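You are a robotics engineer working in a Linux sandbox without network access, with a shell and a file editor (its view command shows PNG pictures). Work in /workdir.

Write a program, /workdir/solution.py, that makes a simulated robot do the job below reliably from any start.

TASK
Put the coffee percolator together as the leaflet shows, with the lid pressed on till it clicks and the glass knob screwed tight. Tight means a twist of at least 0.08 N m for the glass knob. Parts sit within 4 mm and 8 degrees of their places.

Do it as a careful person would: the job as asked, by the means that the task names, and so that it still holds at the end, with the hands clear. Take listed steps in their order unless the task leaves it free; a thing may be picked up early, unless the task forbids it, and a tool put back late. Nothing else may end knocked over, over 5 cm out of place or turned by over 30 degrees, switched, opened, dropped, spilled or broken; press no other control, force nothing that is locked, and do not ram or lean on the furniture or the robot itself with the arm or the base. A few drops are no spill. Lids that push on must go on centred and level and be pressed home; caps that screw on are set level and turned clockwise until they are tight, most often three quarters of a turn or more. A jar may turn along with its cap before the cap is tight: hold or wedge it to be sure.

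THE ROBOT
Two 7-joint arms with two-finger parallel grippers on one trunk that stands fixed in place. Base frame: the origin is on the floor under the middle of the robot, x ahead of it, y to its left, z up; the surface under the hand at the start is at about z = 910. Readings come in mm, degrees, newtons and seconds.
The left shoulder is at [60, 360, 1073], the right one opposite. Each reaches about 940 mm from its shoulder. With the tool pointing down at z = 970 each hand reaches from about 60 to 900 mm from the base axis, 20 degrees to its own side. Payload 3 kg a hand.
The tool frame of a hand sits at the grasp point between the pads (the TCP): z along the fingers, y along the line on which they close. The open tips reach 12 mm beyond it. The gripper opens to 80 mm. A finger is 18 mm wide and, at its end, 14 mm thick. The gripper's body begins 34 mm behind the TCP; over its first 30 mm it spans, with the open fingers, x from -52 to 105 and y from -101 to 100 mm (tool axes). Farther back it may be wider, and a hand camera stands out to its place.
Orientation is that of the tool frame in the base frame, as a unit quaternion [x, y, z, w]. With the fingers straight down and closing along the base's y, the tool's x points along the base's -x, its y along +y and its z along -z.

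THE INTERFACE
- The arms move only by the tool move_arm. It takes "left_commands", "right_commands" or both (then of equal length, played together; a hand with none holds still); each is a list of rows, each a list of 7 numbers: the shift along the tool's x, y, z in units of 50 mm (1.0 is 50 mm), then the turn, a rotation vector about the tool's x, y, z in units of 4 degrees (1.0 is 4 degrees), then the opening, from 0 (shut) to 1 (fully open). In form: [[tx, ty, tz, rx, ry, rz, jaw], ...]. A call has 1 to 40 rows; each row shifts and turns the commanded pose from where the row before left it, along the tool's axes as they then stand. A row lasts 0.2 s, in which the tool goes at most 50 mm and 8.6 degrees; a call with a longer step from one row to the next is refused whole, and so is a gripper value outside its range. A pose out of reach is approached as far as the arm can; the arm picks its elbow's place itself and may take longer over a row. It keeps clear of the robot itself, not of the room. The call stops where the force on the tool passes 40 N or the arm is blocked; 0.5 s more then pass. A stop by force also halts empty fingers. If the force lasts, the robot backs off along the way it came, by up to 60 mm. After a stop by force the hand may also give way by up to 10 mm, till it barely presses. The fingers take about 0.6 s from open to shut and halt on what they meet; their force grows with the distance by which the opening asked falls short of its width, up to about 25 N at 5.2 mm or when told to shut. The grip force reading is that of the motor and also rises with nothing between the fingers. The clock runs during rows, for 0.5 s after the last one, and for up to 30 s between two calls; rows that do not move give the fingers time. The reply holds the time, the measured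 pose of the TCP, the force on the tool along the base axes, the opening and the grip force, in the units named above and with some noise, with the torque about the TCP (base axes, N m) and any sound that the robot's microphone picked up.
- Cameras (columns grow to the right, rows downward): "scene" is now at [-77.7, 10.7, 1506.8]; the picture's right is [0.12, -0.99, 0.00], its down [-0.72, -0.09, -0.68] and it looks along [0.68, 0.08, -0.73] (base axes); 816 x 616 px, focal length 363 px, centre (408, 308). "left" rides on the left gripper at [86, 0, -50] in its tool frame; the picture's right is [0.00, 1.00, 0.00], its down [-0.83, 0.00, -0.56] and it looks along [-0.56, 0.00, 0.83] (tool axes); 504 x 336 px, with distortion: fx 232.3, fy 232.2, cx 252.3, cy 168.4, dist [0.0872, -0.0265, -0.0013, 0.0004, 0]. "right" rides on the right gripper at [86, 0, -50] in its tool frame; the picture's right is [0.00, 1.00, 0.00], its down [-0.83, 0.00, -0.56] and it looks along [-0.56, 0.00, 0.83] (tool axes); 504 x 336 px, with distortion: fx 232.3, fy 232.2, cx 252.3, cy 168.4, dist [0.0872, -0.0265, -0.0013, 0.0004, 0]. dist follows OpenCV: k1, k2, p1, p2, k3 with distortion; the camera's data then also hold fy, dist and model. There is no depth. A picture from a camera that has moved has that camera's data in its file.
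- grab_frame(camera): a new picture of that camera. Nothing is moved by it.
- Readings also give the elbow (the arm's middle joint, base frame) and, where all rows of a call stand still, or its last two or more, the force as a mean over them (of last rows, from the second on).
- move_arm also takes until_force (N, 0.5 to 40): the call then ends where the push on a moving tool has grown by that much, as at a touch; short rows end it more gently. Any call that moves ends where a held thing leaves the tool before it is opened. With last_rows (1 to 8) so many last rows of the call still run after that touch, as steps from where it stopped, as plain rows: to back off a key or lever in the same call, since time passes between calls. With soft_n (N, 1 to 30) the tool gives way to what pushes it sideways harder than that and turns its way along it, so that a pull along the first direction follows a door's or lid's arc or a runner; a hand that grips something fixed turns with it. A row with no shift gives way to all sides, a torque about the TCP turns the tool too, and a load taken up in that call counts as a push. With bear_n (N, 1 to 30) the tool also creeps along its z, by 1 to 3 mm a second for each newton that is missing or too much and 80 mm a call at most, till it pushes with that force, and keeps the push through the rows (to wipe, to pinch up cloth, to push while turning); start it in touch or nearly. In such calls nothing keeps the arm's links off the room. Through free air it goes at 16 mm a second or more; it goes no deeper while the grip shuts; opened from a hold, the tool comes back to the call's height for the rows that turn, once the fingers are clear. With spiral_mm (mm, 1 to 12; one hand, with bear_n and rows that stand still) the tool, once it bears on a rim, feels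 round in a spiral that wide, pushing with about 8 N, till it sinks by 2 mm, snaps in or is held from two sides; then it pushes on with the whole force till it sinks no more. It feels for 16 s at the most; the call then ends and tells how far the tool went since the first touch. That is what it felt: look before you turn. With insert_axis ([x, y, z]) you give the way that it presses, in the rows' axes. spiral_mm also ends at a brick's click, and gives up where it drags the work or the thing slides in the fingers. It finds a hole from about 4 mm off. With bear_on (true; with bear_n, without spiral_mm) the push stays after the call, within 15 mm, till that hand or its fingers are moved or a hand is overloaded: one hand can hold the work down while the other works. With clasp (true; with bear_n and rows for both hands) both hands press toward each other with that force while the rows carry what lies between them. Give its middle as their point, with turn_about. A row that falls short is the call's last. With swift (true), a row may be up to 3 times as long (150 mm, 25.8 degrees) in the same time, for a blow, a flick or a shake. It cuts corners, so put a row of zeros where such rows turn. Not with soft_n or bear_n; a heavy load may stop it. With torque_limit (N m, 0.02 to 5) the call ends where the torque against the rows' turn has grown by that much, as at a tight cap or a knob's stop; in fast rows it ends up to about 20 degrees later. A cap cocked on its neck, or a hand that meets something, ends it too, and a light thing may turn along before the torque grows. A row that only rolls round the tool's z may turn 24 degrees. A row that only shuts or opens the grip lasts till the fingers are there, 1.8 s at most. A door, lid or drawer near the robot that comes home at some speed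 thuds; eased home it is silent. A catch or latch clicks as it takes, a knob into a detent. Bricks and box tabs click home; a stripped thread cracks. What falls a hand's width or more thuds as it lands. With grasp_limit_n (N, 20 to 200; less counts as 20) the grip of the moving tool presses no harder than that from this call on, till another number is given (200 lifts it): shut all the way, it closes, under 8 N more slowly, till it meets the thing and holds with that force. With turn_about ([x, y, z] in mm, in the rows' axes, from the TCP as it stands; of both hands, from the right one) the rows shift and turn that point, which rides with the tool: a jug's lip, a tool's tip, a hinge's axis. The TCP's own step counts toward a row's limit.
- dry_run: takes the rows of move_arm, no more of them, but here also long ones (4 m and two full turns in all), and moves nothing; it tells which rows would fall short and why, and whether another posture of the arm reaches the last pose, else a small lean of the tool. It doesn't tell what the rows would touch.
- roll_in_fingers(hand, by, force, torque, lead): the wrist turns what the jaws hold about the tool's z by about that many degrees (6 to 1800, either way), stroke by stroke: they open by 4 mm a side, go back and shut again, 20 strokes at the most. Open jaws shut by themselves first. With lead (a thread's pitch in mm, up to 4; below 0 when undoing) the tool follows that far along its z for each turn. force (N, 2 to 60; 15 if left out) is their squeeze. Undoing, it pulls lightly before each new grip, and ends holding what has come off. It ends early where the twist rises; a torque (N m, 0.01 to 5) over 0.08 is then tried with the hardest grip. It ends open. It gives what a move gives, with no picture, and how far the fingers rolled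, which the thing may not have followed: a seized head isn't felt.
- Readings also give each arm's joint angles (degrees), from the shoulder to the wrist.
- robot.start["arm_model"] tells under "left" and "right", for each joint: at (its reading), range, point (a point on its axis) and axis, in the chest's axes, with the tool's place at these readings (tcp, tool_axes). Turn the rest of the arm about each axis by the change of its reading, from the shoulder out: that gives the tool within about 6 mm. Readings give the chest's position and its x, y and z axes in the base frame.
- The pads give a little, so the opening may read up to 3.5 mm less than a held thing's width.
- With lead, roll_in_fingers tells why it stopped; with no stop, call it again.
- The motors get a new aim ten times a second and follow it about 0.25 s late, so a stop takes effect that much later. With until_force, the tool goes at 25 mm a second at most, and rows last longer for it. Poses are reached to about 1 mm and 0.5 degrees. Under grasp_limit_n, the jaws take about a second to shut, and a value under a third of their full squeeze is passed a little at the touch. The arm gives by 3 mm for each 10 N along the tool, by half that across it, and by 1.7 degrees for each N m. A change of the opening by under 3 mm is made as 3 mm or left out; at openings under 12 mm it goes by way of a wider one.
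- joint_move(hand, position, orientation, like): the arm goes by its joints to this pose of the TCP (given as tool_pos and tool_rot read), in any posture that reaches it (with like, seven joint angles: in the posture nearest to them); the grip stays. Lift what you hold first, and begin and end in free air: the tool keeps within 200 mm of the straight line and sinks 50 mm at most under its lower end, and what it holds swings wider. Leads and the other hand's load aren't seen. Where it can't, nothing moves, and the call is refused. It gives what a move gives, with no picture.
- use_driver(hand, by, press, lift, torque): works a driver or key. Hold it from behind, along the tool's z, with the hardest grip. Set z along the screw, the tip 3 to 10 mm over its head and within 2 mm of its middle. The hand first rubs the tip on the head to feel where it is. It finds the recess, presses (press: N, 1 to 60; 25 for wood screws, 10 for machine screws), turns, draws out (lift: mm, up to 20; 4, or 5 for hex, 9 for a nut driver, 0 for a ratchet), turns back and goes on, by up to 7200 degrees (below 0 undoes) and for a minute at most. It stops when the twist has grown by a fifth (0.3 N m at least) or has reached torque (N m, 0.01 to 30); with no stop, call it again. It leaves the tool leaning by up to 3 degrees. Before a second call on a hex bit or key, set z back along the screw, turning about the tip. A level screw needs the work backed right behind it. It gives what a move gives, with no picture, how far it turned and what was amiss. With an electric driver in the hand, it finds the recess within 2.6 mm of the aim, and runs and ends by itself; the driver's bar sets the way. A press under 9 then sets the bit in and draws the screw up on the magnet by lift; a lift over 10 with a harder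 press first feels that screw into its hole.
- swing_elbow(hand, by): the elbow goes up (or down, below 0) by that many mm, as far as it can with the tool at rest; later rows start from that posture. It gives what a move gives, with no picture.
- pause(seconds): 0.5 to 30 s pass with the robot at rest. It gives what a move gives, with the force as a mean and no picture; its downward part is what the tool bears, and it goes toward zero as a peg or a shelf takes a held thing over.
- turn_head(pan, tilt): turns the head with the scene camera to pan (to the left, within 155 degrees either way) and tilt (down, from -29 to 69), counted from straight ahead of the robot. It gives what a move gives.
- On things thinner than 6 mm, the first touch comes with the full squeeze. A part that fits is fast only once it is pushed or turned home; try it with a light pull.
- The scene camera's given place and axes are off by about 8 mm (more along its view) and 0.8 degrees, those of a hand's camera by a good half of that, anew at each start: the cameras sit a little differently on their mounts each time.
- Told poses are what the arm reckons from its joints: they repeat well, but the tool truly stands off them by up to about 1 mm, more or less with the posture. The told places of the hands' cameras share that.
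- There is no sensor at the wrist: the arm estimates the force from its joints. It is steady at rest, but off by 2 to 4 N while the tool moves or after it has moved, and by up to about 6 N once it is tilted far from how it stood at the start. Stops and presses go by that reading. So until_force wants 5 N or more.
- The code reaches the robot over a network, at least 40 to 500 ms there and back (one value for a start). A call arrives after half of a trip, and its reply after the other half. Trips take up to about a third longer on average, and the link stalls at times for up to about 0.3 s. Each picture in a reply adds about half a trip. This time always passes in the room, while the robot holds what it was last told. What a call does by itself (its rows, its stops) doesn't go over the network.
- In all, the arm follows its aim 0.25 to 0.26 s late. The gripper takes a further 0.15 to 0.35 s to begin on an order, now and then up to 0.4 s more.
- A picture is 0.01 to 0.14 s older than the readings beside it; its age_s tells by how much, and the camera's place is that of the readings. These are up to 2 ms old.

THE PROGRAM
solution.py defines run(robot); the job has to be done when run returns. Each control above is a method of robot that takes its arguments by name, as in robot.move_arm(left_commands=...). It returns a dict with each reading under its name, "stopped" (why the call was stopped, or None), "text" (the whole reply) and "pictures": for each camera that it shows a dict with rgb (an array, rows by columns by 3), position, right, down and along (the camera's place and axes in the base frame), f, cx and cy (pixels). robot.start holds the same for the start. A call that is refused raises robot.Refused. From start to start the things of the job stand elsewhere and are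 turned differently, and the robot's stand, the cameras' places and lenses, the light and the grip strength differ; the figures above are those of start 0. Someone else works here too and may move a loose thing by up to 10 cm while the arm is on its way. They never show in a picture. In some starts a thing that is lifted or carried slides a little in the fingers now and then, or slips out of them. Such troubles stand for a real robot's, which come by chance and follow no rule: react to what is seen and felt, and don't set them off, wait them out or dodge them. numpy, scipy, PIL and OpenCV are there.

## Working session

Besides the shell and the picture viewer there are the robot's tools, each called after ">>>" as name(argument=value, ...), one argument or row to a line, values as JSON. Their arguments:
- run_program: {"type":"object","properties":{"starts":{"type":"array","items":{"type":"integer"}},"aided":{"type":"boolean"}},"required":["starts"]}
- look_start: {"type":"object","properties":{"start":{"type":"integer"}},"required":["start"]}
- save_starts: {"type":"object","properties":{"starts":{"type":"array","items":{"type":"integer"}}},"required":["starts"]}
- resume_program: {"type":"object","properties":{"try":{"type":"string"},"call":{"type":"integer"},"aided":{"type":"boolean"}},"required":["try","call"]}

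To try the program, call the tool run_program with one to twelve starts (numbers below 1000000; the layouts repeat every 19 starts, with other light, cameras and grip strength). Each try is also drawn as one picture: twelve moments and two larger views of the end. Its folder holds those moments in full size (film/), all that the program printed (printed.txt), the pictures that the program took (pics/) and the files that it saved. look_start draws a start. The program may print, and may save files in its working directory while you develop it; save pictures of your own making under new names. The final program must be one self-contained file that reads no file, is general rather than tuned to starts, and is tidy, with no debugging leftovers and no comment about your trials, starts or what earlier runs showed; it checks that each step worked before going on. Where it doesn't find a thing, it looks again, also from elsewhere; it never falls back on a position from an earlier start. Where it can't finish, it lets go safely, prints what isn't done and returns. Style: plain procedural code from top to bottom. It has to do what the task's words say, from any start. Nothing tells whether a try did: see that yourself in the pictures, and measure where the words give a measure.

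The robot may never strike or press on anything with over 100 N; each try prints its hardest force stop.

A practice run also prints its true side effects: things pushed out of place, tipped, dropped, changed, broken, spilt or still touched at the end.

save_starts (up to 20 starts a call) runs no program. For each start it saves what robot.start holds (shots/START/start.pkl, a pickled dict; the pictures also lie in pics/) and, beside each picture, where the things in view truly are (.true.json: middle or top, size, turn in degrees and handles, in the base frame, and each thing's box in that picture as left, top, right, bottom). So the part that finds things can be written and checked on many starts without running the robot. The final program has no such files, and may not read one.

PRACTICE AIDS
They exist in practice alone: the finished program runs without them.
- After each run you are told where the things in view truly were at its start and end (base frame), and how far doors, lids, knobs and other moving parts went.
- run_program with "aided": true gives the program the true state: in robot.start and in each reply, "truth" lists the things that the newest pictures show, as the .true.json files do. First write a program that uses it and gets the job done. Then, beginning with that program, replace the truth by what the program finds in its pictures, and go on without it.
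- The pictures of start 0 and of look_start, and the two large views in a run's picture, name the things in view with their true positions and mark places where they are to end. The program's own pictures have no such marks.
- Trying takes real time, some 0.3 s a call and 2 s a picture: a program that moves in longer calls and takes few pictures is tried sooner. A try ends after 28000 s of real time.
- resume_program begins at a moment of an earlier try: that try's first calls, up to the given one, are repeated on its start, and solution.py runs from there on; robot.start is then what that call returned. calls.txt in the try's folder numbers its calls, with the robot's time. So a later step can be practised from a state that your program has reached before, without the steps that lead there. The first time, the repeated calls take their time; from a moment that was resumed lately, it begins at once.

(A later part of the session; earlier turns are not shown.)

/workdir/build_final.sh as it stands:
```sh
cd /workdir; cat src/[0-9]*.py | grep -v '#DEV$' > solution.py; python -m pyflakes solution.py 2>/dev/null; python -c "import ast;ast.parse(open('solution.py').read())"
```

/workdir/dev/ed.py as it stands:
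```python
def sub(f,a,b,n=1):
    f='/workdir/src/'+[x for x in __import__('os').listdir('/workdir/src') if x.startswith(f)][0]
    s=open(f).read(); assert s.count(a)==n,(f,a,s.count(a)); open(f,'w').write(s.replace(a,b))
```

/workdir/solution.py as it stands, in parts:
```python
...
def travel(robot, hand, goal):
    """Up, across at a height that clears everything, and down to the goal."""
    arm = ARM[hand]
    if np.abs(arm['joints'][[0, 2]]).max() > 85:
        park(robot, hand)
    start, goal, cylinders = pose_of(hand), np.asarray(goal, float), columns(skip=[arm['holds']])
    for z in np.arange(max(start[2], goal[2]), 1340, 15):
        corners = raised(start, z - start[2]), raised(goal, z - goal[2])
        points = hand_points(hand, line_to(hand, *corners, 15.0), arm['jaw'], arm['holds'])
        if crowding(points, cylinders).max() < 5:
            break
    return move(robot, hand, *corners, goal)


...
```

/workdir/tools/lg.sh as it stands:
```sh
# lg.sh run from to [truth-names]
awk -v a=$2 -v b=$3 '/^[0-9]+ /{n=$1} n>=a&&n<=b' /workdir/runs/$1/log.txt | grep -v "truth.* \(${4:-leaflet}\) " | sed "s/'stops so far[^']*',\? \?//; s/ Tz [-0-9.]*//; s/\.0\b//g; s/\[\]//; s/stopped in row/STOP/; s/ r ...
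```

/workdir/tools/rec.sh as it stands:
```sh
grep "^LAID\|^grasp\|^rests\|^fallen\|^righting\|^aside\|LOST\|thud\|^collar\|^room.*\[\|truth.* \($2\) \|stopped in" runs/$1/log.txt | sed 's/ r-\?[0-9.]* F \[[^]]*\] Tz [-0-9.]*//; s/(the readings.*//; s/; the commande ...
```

>>> run_program(
  starts=[150,151,152,153,154,155],
  aided=true,
)

```text
start 150: the program ran to its end; ended at 293 s after 106 calls; force stops 0; side effects: none; picture: runs/052_start150/film.png
truly, at the start (base frame, mm): percolator pot middle [737.0, 111.0, 977.0], turned -87.0 degrees; pump stem middle [616.0, 130.0, 976.0], turned -21.0 degrees; basket spring middle [650.0, 2.0, 918.0], turned -123.0 degrees; coffee basket middle [693.0, 313.0, 933.0], turned -27.0 degrees; spreader plate middle [757.0, -98.0, 918.0], turned -100.0 degrees; percolator lid middle [708.0, -248.0, 925.0], turned 139.0 degrees; glass knob middle [582.0, -271.0, 925.0], turned -46.0 degrees
truly, at the end (base frame, mm): percolator pot middle [737.0, 112.0, 977.0], turned -87.0 degrees; pump stem middle [738.0, 115.0, 980.0], turned -15.0 degrees; basket spring middle [650.0, 2.0, 918.0], turned -123.0 degrees; coffee basket middle [693.0, 313.0, 933.0], turned -27.0 degrees; spreader plate middle [757.0, -98.0, 918.0], turned -100.0 degrees; percolator lid middle [708.0, -248.0, 925.0], turned 139.0 degrees; glass knob middle [582.0, -271.0, 925.0], turned -46.0 degrees
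truly, parts that move: thursday lid of the morning pill organizer turns from 0 (shut) to 110 (open) degrees: -0 at the start, -0 to -0 on the way, -0 at the end; friday lid of the morning pill organizer turns from 0 (shut) to 110 (open) degrees: -0 at the start, -0 to -0 on the way, -0 at the end; wednesday lid of the morning pill organizer turns from 0 (shut) to 110 (open) degrees: -0 at the start, -0 to -0 on the way, -0 at the end; saturday lid of the morning pill organizer turns from 0 (shut) to 110 (open) degrees: -0 at the start, -0 to -0 on the way, -0 at the end; tuesday lid of the morning pill organizer turns from 0 (shut) to 110 (open) degrees: -0 at the start, -0 to -0 on the way, -0 at the end; monday lid of the morning pill organizer turns from 0 (shut) to 110 (open) degrees: -0 at the start, -0 to -0 on the way, -0 at the end; sunday lid of the morning pill organizer turns from 0 (shut) to 110 (open) degrees: -0 at the start, -0 to -0 on the way, -0 at the end; thermometer button slides from 0 (shut) to 4 (open) mm: -0 at the start, -0 to -0 on the way, -0 at the end
[643.0, 161.0, 976.0, 0, -43.0] False

start 151: the program ran to its end; ended at 513 s after 182 calls; force stops 0; side effects: perc stem on the floor; picture: runs/052_start151/film.png
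truly, at the start (base frame, mm): percolator pot middle [620.0, 110.0, 977.0], turned -102.0 degrees; pump stem middle [483.0, 127.0, 976.0], turned -62.0 degrees; basket spring middle [510.0, 244.0, 918.0], turned -151.0 degrees; coffee basket middle [634.0, 310.0, 933.0], turned -149.0 degrees; spreader plate middle [515.0, -68.0, 918.0], turned -91.0 degrees; percolator lid middle [511.0, -183.0, 925.0], turned -167.0 degrees; glass knob middle [630.0, -326.0, 925.0], turned -73.0 degrees; orange half middle [765.0, -300.0, 928.0], turned -90.0 degrees; orange half middle [780.0, -400.0, 928.0], turned -90.0 degrees; monday lid of the morning pill organizer middle [745.0, 292.0, 936.0], turned to -0.0 degrees (shut 0.0, open 110.0); probe thermometer middle [740.0, -125.0, 920.0], turned -90.0 degrees; sunday lid of the morning pill organizer middle [745.0, 328.0, 936.0], turned to -0.0 degrees (shut 0.0, open 110.0); tuesday lid of the morning pill organizer middle [745.0, 256.0, 936.0], turned to -0.0 degrees (shut 0.0, open 110.0); wednesday lid of the morning pill organizer middle [745.0, 220.0, 936.0], turned to -0.0 degrees (shut 0.0, open 110.0); thermometer button middle [740.0, -36.0, 933.0], slid to -0.0 (shut 0.0, open 4.0); thursday lid of the morning pill organizer middle [745.0, 184.0, 936.0], turned to -0.0 degrees (shut 0.0, open 110.0)
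truly, at the end (base frame, mm): percolator pot middle [620.0, 110.0, 977.0], turned -102.0 degrees; pump stem middle [141.0, 233.0, 66.0], turned -37.0 degrees; basket spring middle [510.0, 244.0, 918.0], turned -151.0 degrees; coffee basket middle [634.0, 310.0, 933.0], turned -149.0 degrees; spreader plate middle [515.0, -68.0, 918.0], turned -91.0 degrees; percolator lid middle [511.0, -183.0, 925.0], turned -167.0 degrees; glass knob middle [630.0, -326.0, 925.0], turned -73.0 degrees; percolator leaflet middle [567.0, 625.0, 1043.0], turned -87.0 degrees; salad plate middle [545.0, -660.0, 921.0], turned -90.0 degrees
truly, parts that move: monday lid of the morning pill organizer turns from 0 (shut) to 110 (open) degrees: -0 at the start, -0 to -0 on the way, -0 at the end; sunday lid of the morning pill organizer turns from 0 (shut) to 110 (open) degrees: -0 at the start, -0 to -0 on the way, -0 at the end; tuesday lid of the morning pill organizer turns from 0 (shut) to 110 (open) degrees: -0 at the start, -0 to -0 on the way, -0 at the end; wednesday lid of the morning pill organizer turns from 0 (shut) to 110 (open) degrees: -0 at the start, -0 to -0 on the way, -0 at the end; thermometer button slides from 0 (shut) to 4 (open) mm: -0 at the start, -0 to -0 on the way, -0 at the end; thursday lid of the morning pill organizer turns from 0 (shut) to 110 (open) degrees: -0 at the start, -0 to -0 on the way, -0 at the end; friday lid of the morning pill organizer turns from 0 (shut) to 110 (open) degrees: -0 at the start, -0 to -0 on the way, -0 at the end; saturday lid of the morning pill organizer turns from 0 (shut) to 110 (open) degrees: -0 at the start, -0 to -0 on the way, -0 at the end
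Not done the stem was not found in a pose that the hands can take it from

start 152: the program ran to its end; ended at 497 s after 182 calls; force stops 0; side effects: perc stem on the floor; picture: runs/052_start152/film.png
truly, at the start (base frame, mm): percolator pot middle [608.0, 112.0, 977.0], turned -87.0 degrees; pump stem middle [489.0, 153.0, 976.0], turned -97.0 degrees; basket spring middle [600.0, 417.0, 918.0], turned 87.0 degrees; coffee basket middle [558.0, 308.0, 933.0], turned 37.0 degrees; spreader plate middle [465.0, 25.0, 918.0], turned 37.0 degrees; percolator lid middle [631.0, -68.0, 925.0], turned -105.0 degrees; glass knob middle [526.0, -175.0, 925.0], turned -79.0 degrees; thermometer button middle [740.0, 14.0, 933.0], slid to -0.0 (shut 0.0, open 4.0); probe thermometer middle [740.0, -75.0, 920.0], turned -90.0 degrees; tuesday lid of the morning pill organizer middle [745.0, 306.0, 936.0], turned to -0.0 degrees (shut 0.0, open 110.0); wednesday lid of the morning pill organizer middle [745.0, 270.0, 936.0], turned to -0.0 degrees (shut 0.0, open 110.0); monday lid of the morning pill organizer middle [745.0, 342.0, 936.0], turned to -0.0 degrees (shut 0.0, open 110.0); thursday lid of the morning pill organizer middle [745.0, 234.0, 936.0], turned to -0.0 degrees (shut 0.0, open 110.0); sunday lid of the morning pill organizer middle [745.0, 378.0, 936.0], turned to -0.0 degrees (shut 0.0, open 110.0); friday lid of the morning pill organizer middle [745.0, 198.0, 936.0], turned to -0.0 degrees (shut 0.0, open 110.0); morning pill organizer middle [750.0, 270.0, 922.0], turned -90.0 degrees
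truly, at the end (base frame, mm): percolator pot middle [608.0, 112.0, 977.0], turned -87.0 degrees; pump stem middle [382.0, 392.0, 16.0], turned -173.0 degrees; basket spring middle [600.0, 417.0, 918.0], turned 87.0 degrees; coffee basket middle [558.0, 308.0, 933.0], turned 37.0 degrees; spreader plate middle [465.0, 25.0, 918.0], turned 37.0 degrees; percolator lid middle [631.0, -68.0, 925.0], turned -105.0 degrees; glass knob middle [526.0, -175.0, 925.0], turned -79.0 degrees; percolator leaflet middle [580.0, 684.0, 1043.0], turned -87.0 degrees; salad plate middle [545.0, -610.0, 921.0], turned -90.0 degrees
truly, parts that move: thermometer button slides from 0 (shut) to 4 (open) mm: -0 at the start, -0 to -0 on the way, -0 at the end; tuesday lid of the morning pill organizer turns from 0 (shut) to 110 (open) degrees: -0 at the start, -0 to -0 on the way, -0 at the end; wednesday lid of the morning pill organizer turns from 0 (shut) to 110 (open) degrees: -0 at the start, -0 to -0 on the way, -0 at the end; monday lid of the morning pill organizer turns from 0 (shut) to 110 (open) degrees: -0 at the start, -0 to -0 on the way, -0 at the end; thursday lid of the morning pill organizer turns from 0 (shut) to 110 (open) degrees: -0 at the start, -0 to -0 on the way, -0 at the end; sunday lid of the morning pill organizer turns from 0 (shut) to 110 (open) degrees: -0 at the start, -0 to -0 on the way, -0 at the end; friday lid of the morning pill organizer turns from 0 (shut) to 110 (open) degrees: -0 at the start, -0 to -0 on the way, -0 at the end; saturday lid of the morning pill organizer turns from 0 (shut) to 110 (open) degrees: -0 at the start, -0 to -0 on the way, -0 at the end
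Not done the stem was not found in a pose that the hands can take it from

start 153: the program ran to its end; ended at 437 s after 162 calls; force stops 0; side effects: none; picture: runs/052_start153/film.png
truly, at the start (base frame, mm): percolator pot middle [650.0, 43.0, 977.0], turned -17.0 degrees; pump stem middle [721.0, 225.0, 976.0], turned -26.0 degrees; basket spring middle [612.0, 194.0, 918.0], turned 174.0 degrees; coffee basket middle [589.0, 293.0, 933.0], turned 40.0 degrees; spreader plate middle [693.0, -185.0, 918.0], turned -123.0 degrees; percolator lid middle [620.0, -354.0, 925.0], turned -175.0 degrees; glass knob middle [573.0, -150.0, 925.0], turned 159.0 degrees; sunday lid of the morning pill organizer middle [795.0, 278.0, 936.0], turned to -0.0 degrees (shut 0.0, open 110.0); monday lid of the morning pill organizer middle [795.0, 242.0, 936.0], turned to -0.0 degrees (shut 0.0, open 110.0); tuesday lid of the morning pill organizer middle [795.0, 206.0, 936.0], turned to -0.0 degrees (shut 0.0, open 110.0)
truly, at the end (base frame, mm): percolator pot middle [650.0, 43.0, 977.0], turned -17.0 degrees; pump stem middle [648.0, 44.0, 980.0], turned 171.0 degrees; basket spring middle [612.0, 194.0, 918.0], turned 174.0 degrees; coffee basket middle [589.0, 293.0, 933.0], turned 40.0 degrees; spreader plate middle [693.0, -185.0, 918.0], turned -123.0 degrees; percolator lid middle [620.0, -354.0, 925.0], turned -175.0 degrees; glass knob middle [573.0, -150.0, 925.0], turned 159.0 degrees; percolator leaflet middle [636.0, 618.0, 1043.0], turned -91.0 degrees
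truly, parts that move: sunday lid of the morning pill organizer turns from 0 (shut) to 110 (open) degrees: -0 at the start, -0 to -0 on the way, -0 at the end; monday lid of the morning pill organizer turns from 0 (shut) to 110 (open) degrees: -0 at the start, -0 to -0 on the way, -0 at the end; tuesday lid of the morning pill organizer turns from 0 (shut) to 110 (open) degrees: -0 at the start, -0 to -0 on the way, -0 at the end; wednesday lid of the morning pill organizer turns from 0 (shut) to 110 (open) degrees: -0 at the start, -0 to -0 on the way, -0 at the end; thursday lid of the morning pill organizer turns from 0 (shut) to 110 (open) degrees: -0 at the start, -0 to -0 on the way, -0 at the end; friday lid of the morning pill organizer turns from 0 (shut) to 110 (open) degrees: -0 at the start, -0 to -0 on the way, -0 at the end; saturday lid of the morning pill organizer turns from 0 (shut) to 110 (open) degrees: -0 at the start, -0 to -0 on the way, -0 at the end; mixer head turns from 0 (shut) to 50 (open) degrees: -0 at the start, -0 to -0 on the way, -0 at the end
[676.0, 366.0, 928.0, 100, 26.0] True
drew True [690.0, 243.0, 926.0, 101, -174.0]

start 154: the program ran to its end; ended at 282 s after 118 calls; force stops 0; side effects: none; picture: runs/052_start154/film.png
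truly, at the start (base frame, mm): percolator pot middle [765.0, 178.0, 977.0], turned -90.0 degrees; pump stem middle [800.0, 462.0, 976.0], turned 83.0 degrees; basket spring middle [687.0, 301.0, 918.0], turned 98.0 degrees; coffee basket middle [685.0, 407.0, 933.0], turned 9.0 degrees; spreader plate middle [709.0, -5.0, 918.0], turned 23.0 degrees; percolator lid middle [744.0, -164.0, 925.0], turned -130.0 degrees; glass knob middle [812.0, 7.0, 925.0], turned -42.0 degrees; probe thermometer middle [890.0, -25.0, 920.0], turned -90.0 degrees; orange half middle [915.0, -200.0, 928.0], turned -90.0 degrees; thermometer button middle [890.0, 64.0, 933.0], slid to -0.0 (shut 0.0, open 4.0)
truly, at the end (base frame, mm): percolator pot middle [765.0, 178.0, 977.0], turned -90.0 degrees; pump stem middle [900.0, 595.0, 926.0], turned 161.0 degrees; basket spring middle [687.0, 301.0, 918.0], turned 98.0 degrees; coffee basket middle [685.0, 407.0, 933.0], turned 9.0 degrees; spreader plate middle [709.0, -5.0, 918.0], turned 23.0 degrees; percolator lid middle [744.0, -164.0, 925.0], turned -130.0 degrees; glass knob middle [812.0, 7.0, 925.0], turned -42.0 degrees
truly, parts that move: thermometer button slides from 0 (shut) to 4 (open) mm: -0 at the start, -0 to -0 on the way, -0 at the end; saturday lid of the morning pill organizer turns from 0 (shut) to 110 (open) degrees: -0 at the start, -0 to -0 on the way, -0 at the end; friday lid of the morning pill organizer turns from 0 (shut) to 110 (open) degrees: -0 at the start, -0 to -0 on the way, -0 at the end; thursday lid of the morning pill organizer turns from 0 (shut) to 110 (open) degrees: -0 at the start, -0 to -0 on the way, -0 at the end; wednesday lid of the morning pill organizer turns from 0 (shut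) to 110 (open) degrees: -0 at the start, -0 to -0 on the way, -0 at the end; sunday lid of the morning pill organizer turns from 0 (shut) to 110 (open) degrees: -0 at the start, -0 to -0 on the way, -0 at the end; monday lid of the morning pill organizer turns from 0 (shut) to 110 (open) degrees: -0 at the start, -0 to -0 on the way, -0 at the end; tuesday lid of the morning pill organizer turns from 0 (shut) to 110 (open) degrees: -0 at the start, -0 to -0 on the way, -0 at the end
[900.0, 595.0, 926.0, 101, 161.0] True
drew False [900.0, 595.0, 926.0, 101, 161.0]
Not done no hand gets at the stem

start 155: the program ran to its end; ended at 390 s after 149 calls; force stops 0; side effects: none; picture: runs/052_start155/film.png
truly, at the start (base frame, mm): percolator pot middle [634.0, -3.0, 977.0], turned -102.0 degrees; pump stem middle [544.0, 162.0, 976.0], turned -34.0 degrees; basket spring middle [498.0, 75.0, 918.0], turned 40.0 degrees; coffee basket middle [566.0, 296.0, 933.0], turned 14.0 degrees; spreader plate middle [489.0, -53.0, 918.0], turned -11.0 degrees; percolator lid middle [615.0, -227.0, 925.0], turned 91.0 degrees; glass knob middle [486.0, -338.0, 925.0], turned -23.0 degrees; wednesday lid of the morning pill organizer middle [745.0, 170.0, 936.0], turned to -0.0 degrees (shut 0.0, open 110.0); thursday lid of the morning pill organizer middle [745.0, 134.0, 936.0], turned to -0.0 degrees (shut 0.0, open 110.0); tuesday lid of the morning pill organizer middle [745.0, 206.0, 936.0], turned to -0.0 degrees (shut 0.0, open 110.0); friday lid of the morning pill organizer middle [745.0, 98.0, 936.0], turned to -0.0 degrees (shut 0.0, open 110.0); monday lid of the morning pill organizer middle [745.0, 242.0, 936.0], turned to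 -0.0 degrees (shut 0.0, open 110.0); saturday lid of the morning pill organizer middle [745.0, 62.0, 936.0], turned to -0.0 degrees (shut 0.0, open 110.0); morning pill organizer middle [750.0, 170.0, 922.0], turned -90.0 degrees; sunday lid of the morning pill organizer middle [745.0, 278.0, 936.0], turned to -0.0 degrees (shut 0.0, open 110.0); pink tablet middle [820.0, 100.0, 913.0], turned -50.0 degrees
truly, at the end (base frame, mm): percolator pot middle [634.0, -3.0, 977.0], turned -102.0 degrees; pump stem middle [634.0, 0.0, 980.0], turned 77.0 degrees; basket spring middle [498.0, 75.0, 918.0], turned 40.0 degrees; coffee basket middle [622.0, 209.0, 933.0], turned 18.0 degrees; spreader plate middle [489.0, -53.0, 918.0], turned -11.0 degrees; percolator lid middle [615.0, -227.0, 925.0], turned 91.0 degrees; glass knob middle [486.0, -338.0, 925.0], turned -23.0 degrees; percolator leaflet middle [582.0, 591.0, 1043.0], turned -95.0 degrees
truly, parts that move: wednesday lid of the morning pill organizer turns from 0 (shut) to 110 (open) degrees: -0 at the start, -0 to -0 on the way, -0 at the end; thursday lid of the morning pill organizer turns from 0 (shut) to 110 (open) degrees: -0 at the start, -0 to -0 on the way, -0 at the end; tuesday lid of the morning pill organizer turns from 0 (shut) to 110 (open) degrees: -0 at the start, -0 to -0 on the way, -0 at the end; friday lid of the morning pill organizer turns from 0 (shut) to 110 (open) degrees: -0 at the start, -0 to -0 on the way, -0 at the end; monday lid of the morning pill organizer turns from 0 (shut) to 110 (open) degrees: -0 at the start, -0 to -0 on the way, -0 at the end; saturday lid of the morning pill organizer turns from 0 (shut) to 110 (open) degrees: -0 at the start, -0 to -0 on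 the way, -0 at the end; sunday lid of the morning pill organizer turns from 0 (shut) to 110 (open) degrees: -0 at the start, -0 to -0 on the way, -0 at the end; mixer head turns from 0 (shut) to 50 (open) degrees: -0 at the start, -0 to -0 on the way, -0 at the end
[498.0, 319.0, 926.0, 101, 134.0] True
drew True [549.0, 201.0, 976.0, 0, 177.0]
```

```bash
cd /workdir; for r in 153 155; do echo == $r; n=$(grep -n "^draw" runs/052_start$r/log.txt | head -1 | cut -d: -f1); tail -n +$n runs/052_start$r/log.txt | head -14 | sed "s/'stops so far[^']*',\? \?//; s/ r-\?[0-9.]* F \[[^]]*\] Tz [-0-9.]*//; s/(the readings.*//" | cut -c1-170; done; grep -n "truth.* basket \|^aside\|^grasp\|^draw" runs/052_start155/log.txt | cut -c1-120
```

```text
== 153
draw 6 left [ 692.7  307.6  960.7 -161.9    0. ] 32 [704.9 302.  961.1  -1.9   0. ]
84 move l [340.3, 470.2, 1259.1] y-0 t0.2 w 31.8 t 223.6 J3,-47,-14  
85 move l [692.7, 308.4, 1040.7] y-162 t0.1 w 31.8 t 230.9 J32,19,-31  
86 move l [693.0, 308.2, 990.8] y-162 t0.1 w 31.8 t 232.2 J31,22,-29  
87 move l [693.5, 307.4, 960.7] y-162 t0.1 w 31.8 t 234.5 J30,24,-28 {'until_force': 8} 
88 move l [693.5, 307.3, 960.6] y-162 t0.1 w 9.8 t 236.2 J30,24,-28  
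89 move l [727.1, 202.7, 965.4] y-162 t-0.2 w 9.8 t 239.4 J33,31,-24  
90 move l [705.1, 302.4, 986.0] y-2 t-0.0 w 9.8 t 248.1 J47,31,-50  
91 move l [704.9, 302.4, 961.6] y-2 t-0.0 w 9.8 t 250.8 J46,33,-48 {'until_force': 6} 
92 move l [705.0, 302.3, 961.7] y-2 t-0.0 w 31.8 t 252.4 J46,33,-48  
93 move l [705.0, 302.4, 1011.2] y-2 t-0.0 w 31.8 t 253.9 J47,29,-50  
94 move l [340.0, 470.6, 1260.0] y0 t-0.0 w 31.8 t 258.3 J39,-59,-31  
95 join l [340.0, 470.4, 1259.8] y-0 t-0.0 w 31.8 t 260.4 J-4,-45,-10 {'hand': 'left', 'position': [340, 470, 1260], 'orientation': [0, 1, 0, 0], 'like': [-4.0, -45.9, -1
96 move l [340.0, 470.2, 1260.0] y-0 t-0.0 w 79.4 t 262.3 J-4,-45,-10  
== 155
draw 4 left [501.5 255.5 961.2  -0.    0. ] 32 [568.9 200.5 961.1 -80.    0. ]
84 move l [340.0, 470.0, 1260.0] y0 t-0.1 w 32.1 t 223.7 J1,-46,-13  
85 move l [501.5, 256.9, 1041.0] y0 t0.1 w 32.1 t 227.6 J9,-14,3  
86 move l [501.8, 256.9, 990.6] y0 t0.2 w 32.1 t 228.9 J9,-9,4  
87 move l [501.6, 256.0, 960.3] y0 t0.1 w 32.1 t 231.0 J9,-6,4 {'until_force': 8} 
88 move l [501.5, 256.0, 960.3] y0 t0.2 w 9.7 t 232.7 J9,-6,4  
89 move l [501.4, 215.6, 965.9] y-0 t0.1 w 9.7 t 234.8 J11,-5,7  
90 move l [569.3, 200.6, 986.8] y-80 t-0.1 w 9.7 t 241.1 J16,3,1  
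91 move l [570.1, 200.2, 984.7] y-80 t-0.2 w 9.7 t 242.4 J16,3,1 {'until_force': 6} ["stopped in row 3 (left hand): the force on the tool changed by as much as was asked;
92 move l [569.8, 200.8, 984.1] y-80 t-0.0 w 31.6 t 244.1 J15,3,1  
93 move l [569.9, 200.9, 1033.7] y-80 t-0.0 w 31.6 t 245.6 J15,0,1  
94 move l [342.8, 472.0, 1261.0] y-0 t-0.5 w 31.6 t 250.3 J-9,-44,-7  
95 join l [340.4, 470.0, 1260.3] y-0 t0.0 w 31.6 t 251.5 J0,-46,-13 {'hand': 'left', 'position': [340, 470, 1260], 'orientation': [0, 1, 0, 0], 'like': [1.9, -46.8, -13.9
96 move l [340.5, 470.1, 1260.2] y-0 t0.0 w 79.9 t 253.4 J0,-46,-13  
4:   truth  basket [566.0, 296.0, 933.0, 0, 14.0] [910.0, 955.0]
98:draw 4 left [501.5 255.5 961.2  -0.    0. ] 32 [568.9 200.5 961.1 -80.    0. ]
115:   truth 098_l basket [622.0, 209.0, 933.0, 0, 18.0] [910.0, 955.0]
148:grasp stem 5 left [ 548.5  202.  1029.6  -77.9    0. ] True
```

```bash
cd /workdir; python - <<'E'
exec(open('dev/ed.py').read())
sub('30','''    for z in np.arange(max(start[2], goal[2]), 1340, 15):
''','''    lowest = max(start[2], goal[2])
    for z in np.arange(lowest, max(lowest + 1, 1340), 15):
''')
E
sh build_final.sh; awk 'length>120{print FILENAME": "FNR": "length}' solution.py; grep -n "log(\|pickle\|off(\|DEV" solution.py | grep -v "np.log\|'log'"; cp solution.py dev/final_c.py; wc -l solution.py
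```

```text
1534 solution.py
```

>>> run_program(
  starts=[210,211,212,213,214,215,216,217,218,219],
)

```text
start 210: the program ran to its end; ended at 510 s after 203 calls; force stops 0; side effects: none; picture: runs/053_start210/film.png
truly, at the start (base frame, mm): percolator pot middle [650.0, 43.0, 977.0], turned -17.0 degrees; pump stem middle [721.0, 225.0, 976.0], turned -26.0 degrees; basket spring middle [612.0, 194.0, 918.0], turned 174.0 degrees; coffee basket middle [589.0, 293.0, 933.0], turned 40.0 degrees; spreader plate middle [693.0, -185.0, 918.0], turned -123.0 degrees; percolator lid middle [620.0, -354.0, 925.0], turned -175.0 degrees; glass knob middle [573.0, -150.0, 925.0], turned 159.0 degrees; wednesday lid of the morning pill organizer middle [795.0, 170.0, 936.0], turned to -0.0 degrees (shut 0.0, open 110.0); thursday lid of the morning pill organizer middle [795.0, 134.0, 936.0], turned to -0.0 degrees (shut 0.0, open 110.0); tuesday lid of the morning pill organizer middle [795.0, 206.0, 936.0], turned to -0.0 degrees (shut 0.0, open 110.0); orange half middle [815.0, -350.0, 928.0], turned -90.0 degrees; friday lid of the morning pill organizer middle [795.0, 98.0, 936.0], turned to -0.0 degrees (shut 0.0, open 110.0); monday lid of the morning pill organizer middle [795.0, 242.0, 936.0], turned to -0.0 degrees (shut 0.0, open 110.0); saturday lid of the morning pill organizer middle [795.0, 62.0, 936.0], turned to -0.0 degrees (shut 0.0, open 110.0); morning pill organizer middle [800.0, 170.0, 922.0], turned -90.0 degrees; sunday lid of the morning pill organizer middle [795.0, 278.0, 936.0], turned to -0.0 degrees (shut 0.0, open 110.0)
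truly, at the end (base frame, mm): percolator pot middle [648.0, 41.0, 977.0], turned -72.0 degrees; spreader plate middle [648.0, 44.0, 1033.0], turned -115.0 degrees; percolator lid middle [647.0, 44.0, 1054.0], turned -111.0 degrees; glass knob middle [647.0, 44.0, 1077.0], turned -157.0 degrees; percolator leaflet middle [635.0, 616.0, 1043.0], turned -92.0 degrees
truly, parts that move: wednesday lid of the morning pill organizer turns from 0 (shut) to 110 (open) degrees: -0 at the start, -0 to -0 on the way, -0 at the end; thursday lid of the morning pill organizer turns from 0 (shut) to 110 (open) degrees: -0 at the start, -0 to -0 on the way, -0 at the end; tuesday lid of the morning pill organizer turns from 0 (shut) to 110 (open) degrees: -0 at the start, -0 to -0 on the way, -0 at the end; friday lid of the morning pill organizer turns from 0 (shut) to 110 (open) degrees: -0 at the start, -0 to -0 on the way, -0 at the end; monday lid of the morning pill organizer turns from 0 (shut) to 110 (open) degrees: -0 at the start, -0 to -0 on the way, -0 at the end; saturday lid of the morning pill organizer turns from 0 (shut) to 110 (open) degrees: -0 at the start, -0 to -0 on the way, -0 at the end; sunday lid of the morning pill organizer turns from 0 (shut) to 110 (open) degrees: -0 at the start, -0 to -0 on the way, -0 at the end; mixer head turns from 0 (shut) to 50 (open) degrees: -0 at the start, -0 to -0 on the way, -0 at the end

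start 211: the program ran to its end; ended at 467 s after 187 calls; force stops 0; side effects: none; picture: runs/053_start211/film.png
truly, at the start (base frame, mm): percolator pot middle [765.0, 178.0, 977.0], turned -90.0 degrees; pump stem middle [800.0, 463.0, 976.0], turned 83.0 degrees; basket spring middle [687.0, 301.0, 918.0], turned 98.0 degrees; coffee basket middle [685.0, 408.0, 933.0], turned 9.0 degrees; spreader plate middle [709.0, -4.0, 918.0], turned 23.0 degrees; percolator lid middle [744.0, -164.0, 925.0], turned -130.0 degrees; glass knob middle [812.0, 7.0, 925.0], turned -42.0 degrees
truly, at the end (base frame, mm): percolator pot middle [762.0, 175.0, 977.0], turned -151.0 degrees; spreader plate middle [764.0, 177.0, 1033.0], turned 127.0 degrees; percolator lid middle [764.0, 176.0, 1054.0], turned -138.0 degrees; glass knob middle [764.0, 176.0, 1077.0], turned -49.0 degrees
truly, parts that move: saturday lid of the morning pill organizer turns from 0 (shut) to 110 (open) degrees: -0 at the start, -0 to -0 on the way, -0 at the end; friday lid of the morning pill organizer turns from 0 (shut) to 110 (open) degrees: -0 at the start, -0 to -0 on the way, -0 at the end; thermometer button slides from 0 (shut) to 4 (open) mm: -0 at the start, -0 to -0 on the way, -0 at the end; thursday lid of the morning pill organizer turns from 0 (shut) to 110 (open) degrees: -0 at the start, -0 to -0 on the way, -0 at the end; wednesday lid of the morning pill organizer turns from 0 (shut) to 110 (open) degrees: -0 at the start, -0 to -0 on the way, -0 at the end; sunday lid of the morning pill organizer turns from 0 (shut) to 110 (open) degrees: -0 at the start, -0 to -0 on the way, -0 at the end; monday lid of the morning pill organizer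 turns from 0 (shut) to 110 (open) degrees: -0 at the start, -0 to -0 on the way, -0 at the end; tuesday lid of the morning pill organizer turns from 0 (shut) to 110 (open) degrees: -0 at the start, -0 to -0 on the way, -0 at the end

start 212: the program ran to its end; ended at 456 s after 200 calls; force stops 0; side effects: none; picture: runs/053_start212/film.png
truly, at the start (base frame, mm): percolator pot middle [634.0, -3.0, 977.0], turned -102.0 degrees; pump stem middle [544.0, 162.0, 976.0], turned -34.0 degrees; basket spring middle [498.0, 75.0, 918.0], turned 40.0 degrees; coffee basket middle [566.0, 296.0, 933.0], turned 14.0 degrees; spreader plate middle [489.0, -53.0, 918.0], turned -11.0 degrees; percolator lid middle [615.0, -227.0, 925.0], turned 91.0 degrees; glass knob middle [486.0, -338.0, 925.0], turned -23.0 degrees; tuesday lid of the morning pill organizer middle [745.0, 206.0, 936.0], turned to -0.0 degrees (shut 0.0, open 110.0); wednesday lid of the morning pill organizer middle [745.0, 170.0, 936.0], turned to -0.0 degrees (shut 0.0, open 110.0); monday lid of the morning pill organizer middle [745.0, 242.0, 936.0], turned to -0.0 degrees (shut 0.0, open 110.0); thursday lid of the morning pill organizer middle [745.0, 134.0, 936.0], turned to -0.0 degrees (shut 0.0, open 110.0); sunday lid of the morning pill organizer middle [745.0, 278.0, 936.0], turned to -0.0 degrees (shut 0.0, open 110.0); friday lid of the morning pill organizer middle [745.0, 98.0, 936.0], turned to -0.0 degrees (shut 0.0, open 110.0); morning pill organizer middle [750.0, 170.0, 922.0], turned -90.0 degrees; orange half middle [765.0, -350.0, 928.0], turned -90.0 degrees; saturday lid of the morning pill organizer middle [745.0, 62.0, 936.0], turned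 to -0.0 degrees (shut 0.0, open 110.0)
truly, at the end (base frame, mm): percolator pot middle [642.0, 0.0, 977.0], turned 168.0 degrees; spreader plate middle [643.0, -1.0, 1033.0], turned 61.0 degrees; percolator lid middle [644.0, 0.0, 1054.0], turned 95.0 degrees; glass knob middle [644.0, 0.0, 1078.0], turned -8.0 degrees; percolator leaflet middle [582.0, 591.0, 1043.0], turned -95.0 degrees
truly, parts that move: tuesday lid of the morning pill organizer turns from 0 (shut) to 110 (open) degrees: -0 at the start, -0 to -0 on the way, -0 at the end; wednesday lid of the morning pill organizer turns from 0 (shut) to 110 (open) degrees: -0 at the start, -0 to -0 on the way, -0 at the end; monday lid of the morning pill organizer turns from 0 (shut) to 110 (open) degrees: -0 at the start, -0 to -0 on the way, -0 at the end; thursday lid of the morning pill organizer turns from 0 (shut) to 110 (open) degrees: -0 at the start, -0 to -0 on the way, -0 at the end; sunday lid of the morning pill organizer turns from 0 (shut) to 110 (open) degrees: -0 at the start, -0 to -0 on the way, -0 at the end; friday lid of the morning pill organizer turns from 0 (shut) to 110 (open) degrees: -0 at the start, -0 to -0 on the way, -0 at the end; saturday lid of the morning pill organizer turns from 0 (shut) to 110 (open) degrees: -0 at the start, -0 to -0 on the way, -0 at the end; thermometer button slides from 0 (shut) to 4 (open) mm: -0 at the start, -0 to -0 on the way, -0 at the end

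start 213: the program ran to its end; ended at 504 s after 223 calls; force stops 0; side effects: none; picture: runs/053_start213/film.png
truly, at the start (base frame, mm): percolator pot middle [785.0, 83.0, 977.0], turned -90.0 degrees; pump stem middle [821.0, 246.0, 976.0], turned -111.0 degrees; basket spring middle [782.0, 344.0, 918.0], turned -113.0 degrees; coffee basket middle [676.0, 319.0, 933.0], turned -142.0 degrees; spreader plate middle [658.0, 45.0, 918.0], turned 76.0 degrees; percolator lid middle [775.0, -253.0, 925.0], turned -137.0 degrees; glass knob middle [731.0, -133.0, 925.0], turned 146.0 degrees
truly, at the end (base frame, mm): percolator pot middle [732.0, 142.0, 977.0], turned -130.0 degrees; spreader plate middle [735.0, 144.0, 1033.0], turned 175.0 degrees; percolator lid middle [733.0, 144.0, 1055.0], turned -135.0 degrees; glass knob middle [733.0, 144.0, 1078.0], turned 127.0 degrees
truly, parts that move: thursday lid of the morning pill organizer turns from 0 (shut) to 110 (open) degrees: -0 at the start, -0 to -0 on the way, -0 at the end; friday lid of the morning pill organizer turns from 0 (shut) to 110 (open) degrees: -0 at the start, -0 to -0 on the way, -0 at the end; wednesday lid of the morning pill organizer turns from 0 (shut) to 110 (open) degrees: -0 at the start, -0 to -0 on the way, -0 at the end; saturday lid of the morning pill organizer turns from 0 (shut) to 110 (open) degrees: -0 at the start, -0 to -0 on the way, -0 at the end; tuesday lid of the morning pill organizer turns from 0 (shut) to 110 (open) degrees: -0 at the start, -0 to -0 on the way, -0 at the end; monday lid of the morning pill organizer turns from 0 (shut) to 110 (open) degrees: -0 at the start, -0 to -0 on the way, -0 at the end; sunday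 lid of the morning pill organizer turns from 0 (shut) to 110 (open) degrees: -0 at the start, -0 to -0 on the way, -0 at the end; thermometer button slides from 0 (shut) to 4 (open) mm: -0 at the start, -0 to -0 on the way, -0 at the end

start 214: the program ran to its end; ended at 411 s after 189 calls; force stops 0; side effects: none; picture: runs/053_start214/film.png
truly, at the start (base frame, mm): percolator pot middle [615.0, 116.0, 977.0], turned -90.0 degrees; pump stem middle [496.0, 243.0, 976.0], turned 87.0 degrees; basket spring middle [614.0, -44.0, 918.0], turned -161.0 degrees; coffee basket middle [668.0, 319.0, 933.0], turned 8.0 degrees; spreader plate middle [502.0, -37.0, 918.0], turned 84.0 degrees; percolator lid middle [610.0, -171.0, 925.0], turned -112.0 degrees; glass knob middle [499.0, 131.0, 925.0], turned 29.0 degrees; orange half middle [765.0, -250.0, 928.0], turned -90.0 degrees; orange half middle [780.0, -350.0, 928.0], turned -90.0 degrees; monday lid of the morning pill organizer middle [745.0, 342.0, 936.0], turned to -0.0 degrees (shut 0.0, open 110.0); tuesday lid of the morning pill organizer middle [745.0, 306.0, 936.0], turned to -0.0 degrees (shut 0.0, open 110.0); sunday lid of the morning pill organizer middle [745.0, 378.0, 936.0], turned to -0.0 degrees (shut 0.0, open 110.0); wednesday lid of the morning pill organizer middle [745.0, 270.0, 936.0], turned to -0.0 degrees (shut 0.0, open 110.0); thursday lid of the morning pill organizer middle [745.0, 234.0, 936.0], turned to -0.0 degrees (shut 0.0, open 110.0); morning pill organizer middle [750.0, 270.0, 922.0], turned -90.0 degrees; friday lid of the morning pill organizer middle [745.0, 198.0, 936.0], turned to -0.0 degrees (shut 0.0, open 110.0)
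truly, at the end (base frame, mm): percolator pot middle [617.0, 116.0, 977.0], turned -143.0 degrees; spreader plate middle [619.0, 117.0, 1033.0], turned 159.0 degrees; percolator lid middle [619.0, 118.0, 1054.0], turned -55.0 degrees; glass knob middle [619.0, 118.0, 1077.0], turned -156.0 degrees; salad plate middle [545.0, -610.0, 921.0], turned -90.0 degrees
truly, parts that move: monday lid of the morning pill organizer turns from 0 (shut) to 110 (open) degrees: -0 at the start, -0 to -0 on the way, -0 at the end; tuesday lid of the morning pill organizer turns from 0 (shut) to 110 (open) degrees: -0 at the start, -0 to -0 on the way, -0 at the end; sunday lid of the morning pill organizer turns from 0 (shut) to 110 (open) degrees: -0 at the start, -0 to -0 on the way, -0 at the end; wednesday lid of the morning pill organizer turns from 0 (shut) to 110 (open) degrees: -0 at the start, -0 to -0 on the way, -0 at the end; thursday lid of the morning pill organizer turns from 0 (shut) to 110 (open) degrees: -0 at the start, -0 to -0 on the way, -0 at the end; friday lid of the morning pill organizer turns from 0 (shut) to 110 (open) degrees: -0 at the start, -0 to -0 on the way, -0 at the end; thermometer button slides from 0 (shut) to 4 (open) mm: -0 at the start, -0 to -0 on the way, -0 at the end; saturday lid of the morning pill organizer turns from 0 (shut) to 110 (open) degrees: -0 at the start, -0 to -0 on the way, -0 at the end

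start 215: the program ran to its end; ended at 430 s after 199 calls; force stops 0; side effects: none; picture: runs/053_start215/film.png
truly, at the start (base frame, mm): percolator pot middle [716.0, -52.0, 977.0], turned -93.0 degrees; pump stem middle [762.0, 120.0, 976.0], turned -119.0 degrees; basket spring middle [661.0, 286.0, 918.0], turned -40.0 degrees; coffee basket middle [643.0, 199.0, 933.0], turned -96.0 degrees; spreader plate middle [591.0, -104.0, 918.0], turned 126.0 degrees; percolator lid middle [730.0, -334.0, 925.0], turned 19.0 degrees; glass knob middle [768.0, -235.0, 925.0], turned -84.0 degrees; thermometer button middle [840.0, -136.0, 933.0], slid to -0.0 (shut 0.0, open 4.0); probe thermometer middle [840.0, -225.0, 920.0], turned -90.0 degrees; monday lid of the morning pill organizer middle [845.0, 192.0, 936.0], turned to -0.0 degrees (shut 0.0, open 110.0); sunday lid of the morning pill organizer middle [845.0, 228.0, 936.0], turned to -0.0 degrees (shut 0.0, open 110.0); tuesday lid of the morning pill organizer middle [845.0, 156.0, 936.0], turned to -0.0 degrees (shut 0.0, open 110.0); wednesday lid of the morning pill organizer middle [845.0, 120.0, 936.0], turned to -0.0 degrees (shut 0.0, open 110.0)
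truly, at the end (base frame, mm): percolator pot middle [722.0, -50.0, 977.0], turned -153.0 degrees; pump stem middle [724.0, -50.0, 980.0], turned -73.0 degrees; coffee basket middle [723.0, -50.0, 1002.0], turned 98.0 degrees; spreader plate middle [723.0, -50.0, 1033.0], turned -134.0 degrees; percolator lid middle [723.0, -49.0, 1054.0], turned 79.0 degrees; glass knob middle [723.0, -49.0, 1077.0], turned -54.0 degrees; percolator leaflet middle [659.0, 607.0, 1043.0], turned -90.0 degrees
truly, parts that move: thermometer button slides from 0 (shut) to 4 (open) mm: -0 at the start, -0 to -0 on the way, -0 at the end; monday lid of the morning pill organizer turns from 0 (shut) to 110 (open) degrees: -0 at the start, -0 to -0 on the way, -0 at the end; sunday lid of the morning pill organizer turns from 0 (shut) to 110 (open) degrees: -0 at the start, -0 to -0 on the way, -0 at the end; tuesday lid of the morning pill organizer turns from 0 (shut) to 110 (open) degrees: -0 at the start, -0 to -0 on the way, -0 at the end; wednesday lid of the morning pill organizer turns from 0 (shut) to 110 (open) degrees: -0 at the start, -0 to -0 on the way, -0 at the end; thursday lid of the morning pill organizer turns from 0 (shut) to 110 (open) degrees: -0 at the start, -0 to -0 on the way, -0 at the end; friday lid of the morning pill organizer turns from 0 (shut) to 110 (open) degrees: -0 at the start, -0 to -0 on the way, -0 at the end; saturday lid of the morning pill organizer turns from 0 (shut) to 110 (open) degrees: -0 at the start, -0 to -0 on the way, -0 at the end

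start 216: the program ran to its end; ended at 598 s after 262 calls; force stops 0; side effects: none; picture: runs/053_start216/film.png
truly, at the start (base frame, mm): percolator pot middle [633.0, 160.0, 977.0], turned 145.0 degrees; pump stem middle [711.0, 424.0, 976.0], turned -116.0 degrees; basket spring middle [667.0, 11.0, 918.0], turned 94.0 degrees; coffee basket middle [563.0, 464.0, 933.0], turned -84.0 degrees; spreader plate middle [565.0, -5.0, 918.0], turned -154.0 degrees; percolator lid middle [688.0, -161.0, 925.0], turned 114.0 degrees; glass knob middle [554.0, -175.0, 925.0], turned -110.0 degrees; orange half middle [815.0, -200.0, 928.0], turned -90.0 degrees; orange half middle [830.0, -300.0, 928.0], turned -90.0 degrees
truly, at the end (base frame, mm): percolator pot middle [653.0, 157.0, 977.0], turned 26.0 degrees; spreader plate middle [650.0, 156.0, 1033.0], turned -16.0 degrees; percolator lid middle [651.0, 156.0, 1054.0], turned 0.0 degrees; glass knob middle [651.0, 156.0, 1077.0], turned 31.0 degrees; salad plate middle [595.0, -560.0, 921.0], turned -90.0 degrees
truly, parts that move: saturday lid of the morning pill organizer turns from 0 (shut) to 110 (open) degrees: -0 at the start, -0 to -0 on the way, -0 at the end; friday lid of the morning pill organizer turns from 0 (shut) to 110 (open) degrees: -0 at the start, -0 to -0 on the way, -0 at the end; thermometer button slides from 0 (shut) to 4 (open) mm: -0 at the start, -0 to -0 on the way, -0 at the end; thursday lid of the morning pill organizer turns from 0 (shut) to 110 (open) degrees: -0 at the start, -0 to -0 on the way, -0 at the end; wednesday lid of the morning pill organizer turns from 0 (shut) to 110 (open) degrees: -0 at the start, -0 to -0 on the way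, -0 at the end; tuesday lid of the morning pill organizer turns from 0 (shut) to 110 (open) degrees: -0 at the start, -0 to -0 on the way, -0 at the end; monday lid of the morning pill organizer turns from 0 (shut) to 110 (open) degrees: -0 at the start, -0 to -0 on the way, -0 at the end; sunday lid of the morning pill organizer turns from 0 (shut) to 110 (open) degrees: -0 at the start, -0 to -0 on the way, -0 at the end

start 217: the program ran to its end; ended at 656 s after 274 calls; force stops 0; side effects: none; picture: runs/053_start217/film.png
truly, at the start (base frame, mm): percolator pot middle [754.0, 47.0, 977.0], turned 6.0 degrees; pump stem middle [658.0, 221.0, 976.0], turned 76.0 degrees; basket spring middle [732.0, 154.0, 918.0], turned -173.0 degrees; coffee basket middle [778.0, 229.0, 933.0], turned -81.0 degrees; spreader plate middle [779.0, -101.0, 918.0], turned 15.0 degrees; percolator lid middle [767.0, -266.0, 925.0], turned 62.0 degrees; glass knob middle [658.0, -243.0, 925.0], turned 78.0 degrees; percolator leaflet middle [736.0, 534.0, 1043.0], turned -92.0 degrees
truly, at the end (base frame, mm): percolator pot middle [670.0, 1.0, 977.0], turned -43.0 degrees; spreader plate middle [669.0, 2.0, 1033.0], turned 18.0 degrees; percolator lid middle [668.0, 2.0, 1054.0], turned 138.0 degrees; glass knob middle [668.0, 2.0, 1077.0], turned 132.0 degrees
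truly, parts that move: wednesday lid of the morning pill organizer turns from 0 (shut) to 110 (open) degrees: -0 at the start, -0 to -0 on the way, -0 at the end; thursday lid of the morning pill organizer turns from 0 (shut) to 110 (open) degrees: -0 at the start, -0 to -0 on the way, -0 at the end; tuesday lid of the morning pill organizer turns from 0 (shut) to 110 (open) degrees: -0 at the start, -0 to -0 on the way, -0 at the end; friday lid of the morning pill organizer turns from 0 (shut) to 110 (open) degrees: -0 at the start, -0 to -0 on the way, -0 at the end; monday lid of the morning pill organizer turns from 0 (shut) to 110 (open) degrees: -0 at the start, -0 to -0 on the way, -0 at the end; saturday lid of the morning pill organizer turns from 0 (shut) to 110 (open) degrees: -0 at the start, -0 to -0 on the way, -0 at the end; sunday lid of the morning pill organizer turns from 0 (shut) to 110 (open) degrees: -0 at the start, -0 to -0 on the way, -0 at the end; mixer head turns from 0 (shut) to 50 (open) degrees: -0 at the start, -0 to -0 on the way, -0 at the end

start 218: the program ran to its end; ended at 466 s after 202 calls; force stops 0; side effects: none; picture: runs/053_start218/film.png
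truly, at the start (base frame, mm): percolator pot middle [671.0, 87.0, 977.0], turned -77.0 degrees; pump stem middle [592.0, 244.0, 976.0], turned 180.0 degrees; basket spring middle [537.0, -74.0, 918.0], turned 162.0 degrees; coffee basket middle [523.0, 91.0, 933.0], turned 61.0 degrees; spreader plate middle [624.0, -90.0, 918.0], turned -100.0 degrees; percolator lid middle [659.0, -211.0, 925.0], turned -98.0 degrees; glass knob middle [565.0, -290.0, 925.0], turned 169.0 degrees; tuesday lid of the morning pill organizer middle [795.0, 256.0, 936.0], turned to -0.0 degrees (shut 0.0, open 110.0); wednesday lid of the morning pill organizer middle [795.0, 220.0, 936.0], turned to -0.0 degrees (shut 0.0, open 110.0); monday lid of the morning pill organizer middle [795.0, 292.0, 936.0], turned to -0.0 degrees (shut 0.0, open 110.0); thursday lid of the morning pill organizer middle [795.0, 184.0, 936.0], turned to -0.0 degrees (shut 0.0, open 110.0); sunday lid of the morning pill organizer middle [795.0, 328.0, 936.0], turned to -0.0 degrees (shut 0.0, open 110.0); friday lid of the morning pill organizer middle [795.0, 148.0, 936.0], turned to -0.0 degrees (shut 0.0, open 110.0); morning pill organizer middle [800.0, 220.0, 922.0], turned -90.0 degrees; saturday lid of the morning pill organizer middle [795.0, 112.0, 936.0], turned to -0.0 degrees (shut 0.0, open 110.0); pink tablet middle [870.0, 150.0, 913.0], turned -50.0 degrees
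truly, at the end (base frame, mm): percolator pot middle [666.0, 84.0, 977.0], turned -135.0 degrees; spreader plate middle [667.0, 86.0, 1033.0], turned 109.0 degrees; percolator lid middle [667.0, 86.0, 1054.0], turned -44.0 degrees; glass knob middle [667.0, 86.0, 1077.0], turned -132.0 degrees; percolator leaflet middle [639.0, 659.0, 1043.0], turned -96.0 degrees
truly, parts that move: tuesday lid of the morning pill organizer turns from 0 (shut) to 110 (open) degrees: -0 at the start, -0 to -0 on the way, -0 at the end; wednesday lid of the morning pill organizer turns from 0 (shut) to 110 (open) degrees: -0 at the start, -0 to -0 on the way, -0 at the end; monday lid of the morning pill organizer turns from 0 (shut) to 110 (open) degrees: -0 at the start, -0 to -0 on the way, -0 at the end; thursday lid of the morning pill organizer turns from 0 (shut) to 110 (open) degrees: -0 at the start, -0 to -0 on the way, -0 at the end; sunday lid of the morning pill organizer turns from 0 (shut) to 110 (open) degrees: -0 at the start, -0 to -0 on the way, -0 at the end; friday lid of the morning pill organizer turns from 0 (shut) to 110 (open) degrees: -0 at the start, -0 to -0 on the way, -0 at the end; saturday lid of the morning pill organizer turns from 0 (shut) to 110 (open) degrees: -0 at the start, -0 to -0 on the way, -0 at the end; thermometer button slides from 0 (shut) to 4 (open) mm: -0 at the start, -0 to -0 on the way, -0 at the end

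start 219: the program ran to its end; ended at 494 s after 207 calls; force stops 0; side effects: none; picture: runs/053_start219/film.png
truly, at the start (base frame, mm): percolator pot middle [621.0, 132.0, 977.0], turned 177.0 degrees; pump stem middle [570.0, 409.0, 976.0], turned 12.0 degrees; basket spring middle [730.0, -49.0, 918.0], turned -74.0 degrees; coffee basket middle [640.0, 280.0, 933.0], turned 37.0 degrees; spreader plate middle [563.0, 13.0, 918.0], turned 89.0 degrees; percolator lid middle [601.0, -249.0, 925.0], turned -164.0 degrees; glass knob middle [640.0, 0.0, 925.0], turned 149.0 degrees; monday lid of the morning pill organizer middle [795.0, 292.0, 936.0], turned to -0.0 degrees (shut 0.0, open 110.0); orange half middle [815.0, -300.0, 928.0], turned -90.0 degrees; tuesday lid of the morning pill organizer middle [795.0, 256.0, 936.0], turned to -0.0 degrees (shut 0.0, open 110.0)
truly, at the end (base frame, mm): percolator pot middle [624.0, 133.0, 977.0], turned 126.0 degrees; spreader plate middle [626.0, 131.0, 1033.0], turned -30.0 degrees; percolator lid middle [626.0, 131.0, 1054.0], turned -96.0 degrees; glass knob middle [626.0, 131.0, 1077.0], turned 148.0 degrees
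truly, parts that move: monday lid of the morning pill organizer turns from 0 (shut) to 110 (open) degrees: -0 at the start, -0 to -0 on the way, -0 at the end; tuesday lid of the morning pill organizer turns from 0 (shut) to 110 (open) degrees: -0 at the start, -0 to -0 on the way, -0 at the end; thursday lid of the morning pill organizer turns from 0 (shut) to 110 (open) degrees: -0 at the start, -0 to -0 on the way, -0 at the end; friday lid of the morning pill organizer turns from 0 (shut) to 110 (open) degrees: -0 at the start, -0 to -0 on the way, -0 at the end; wednesday lid of the morning pill organizer turns from 0 (shut) to 110 (open) degrees: -0 at the start, -0 to -0 on the way, -0 at the end; saturday lid of the morning pill organizer turns from 0 (shut) to 110 (open) degrees: -0 at the start, -0 to -0 on the way, -0 at the end; sunday lid of the morning pill organizer turns from 0 (shut) to 110 (open) degrees: -0 at the start, -0 to -0 on the way, -0 at the end; thermometer button slides from 0 (shut) to 4 (open) mm: -0 at the start, -0 to -0 on the way, -0 at the end
```

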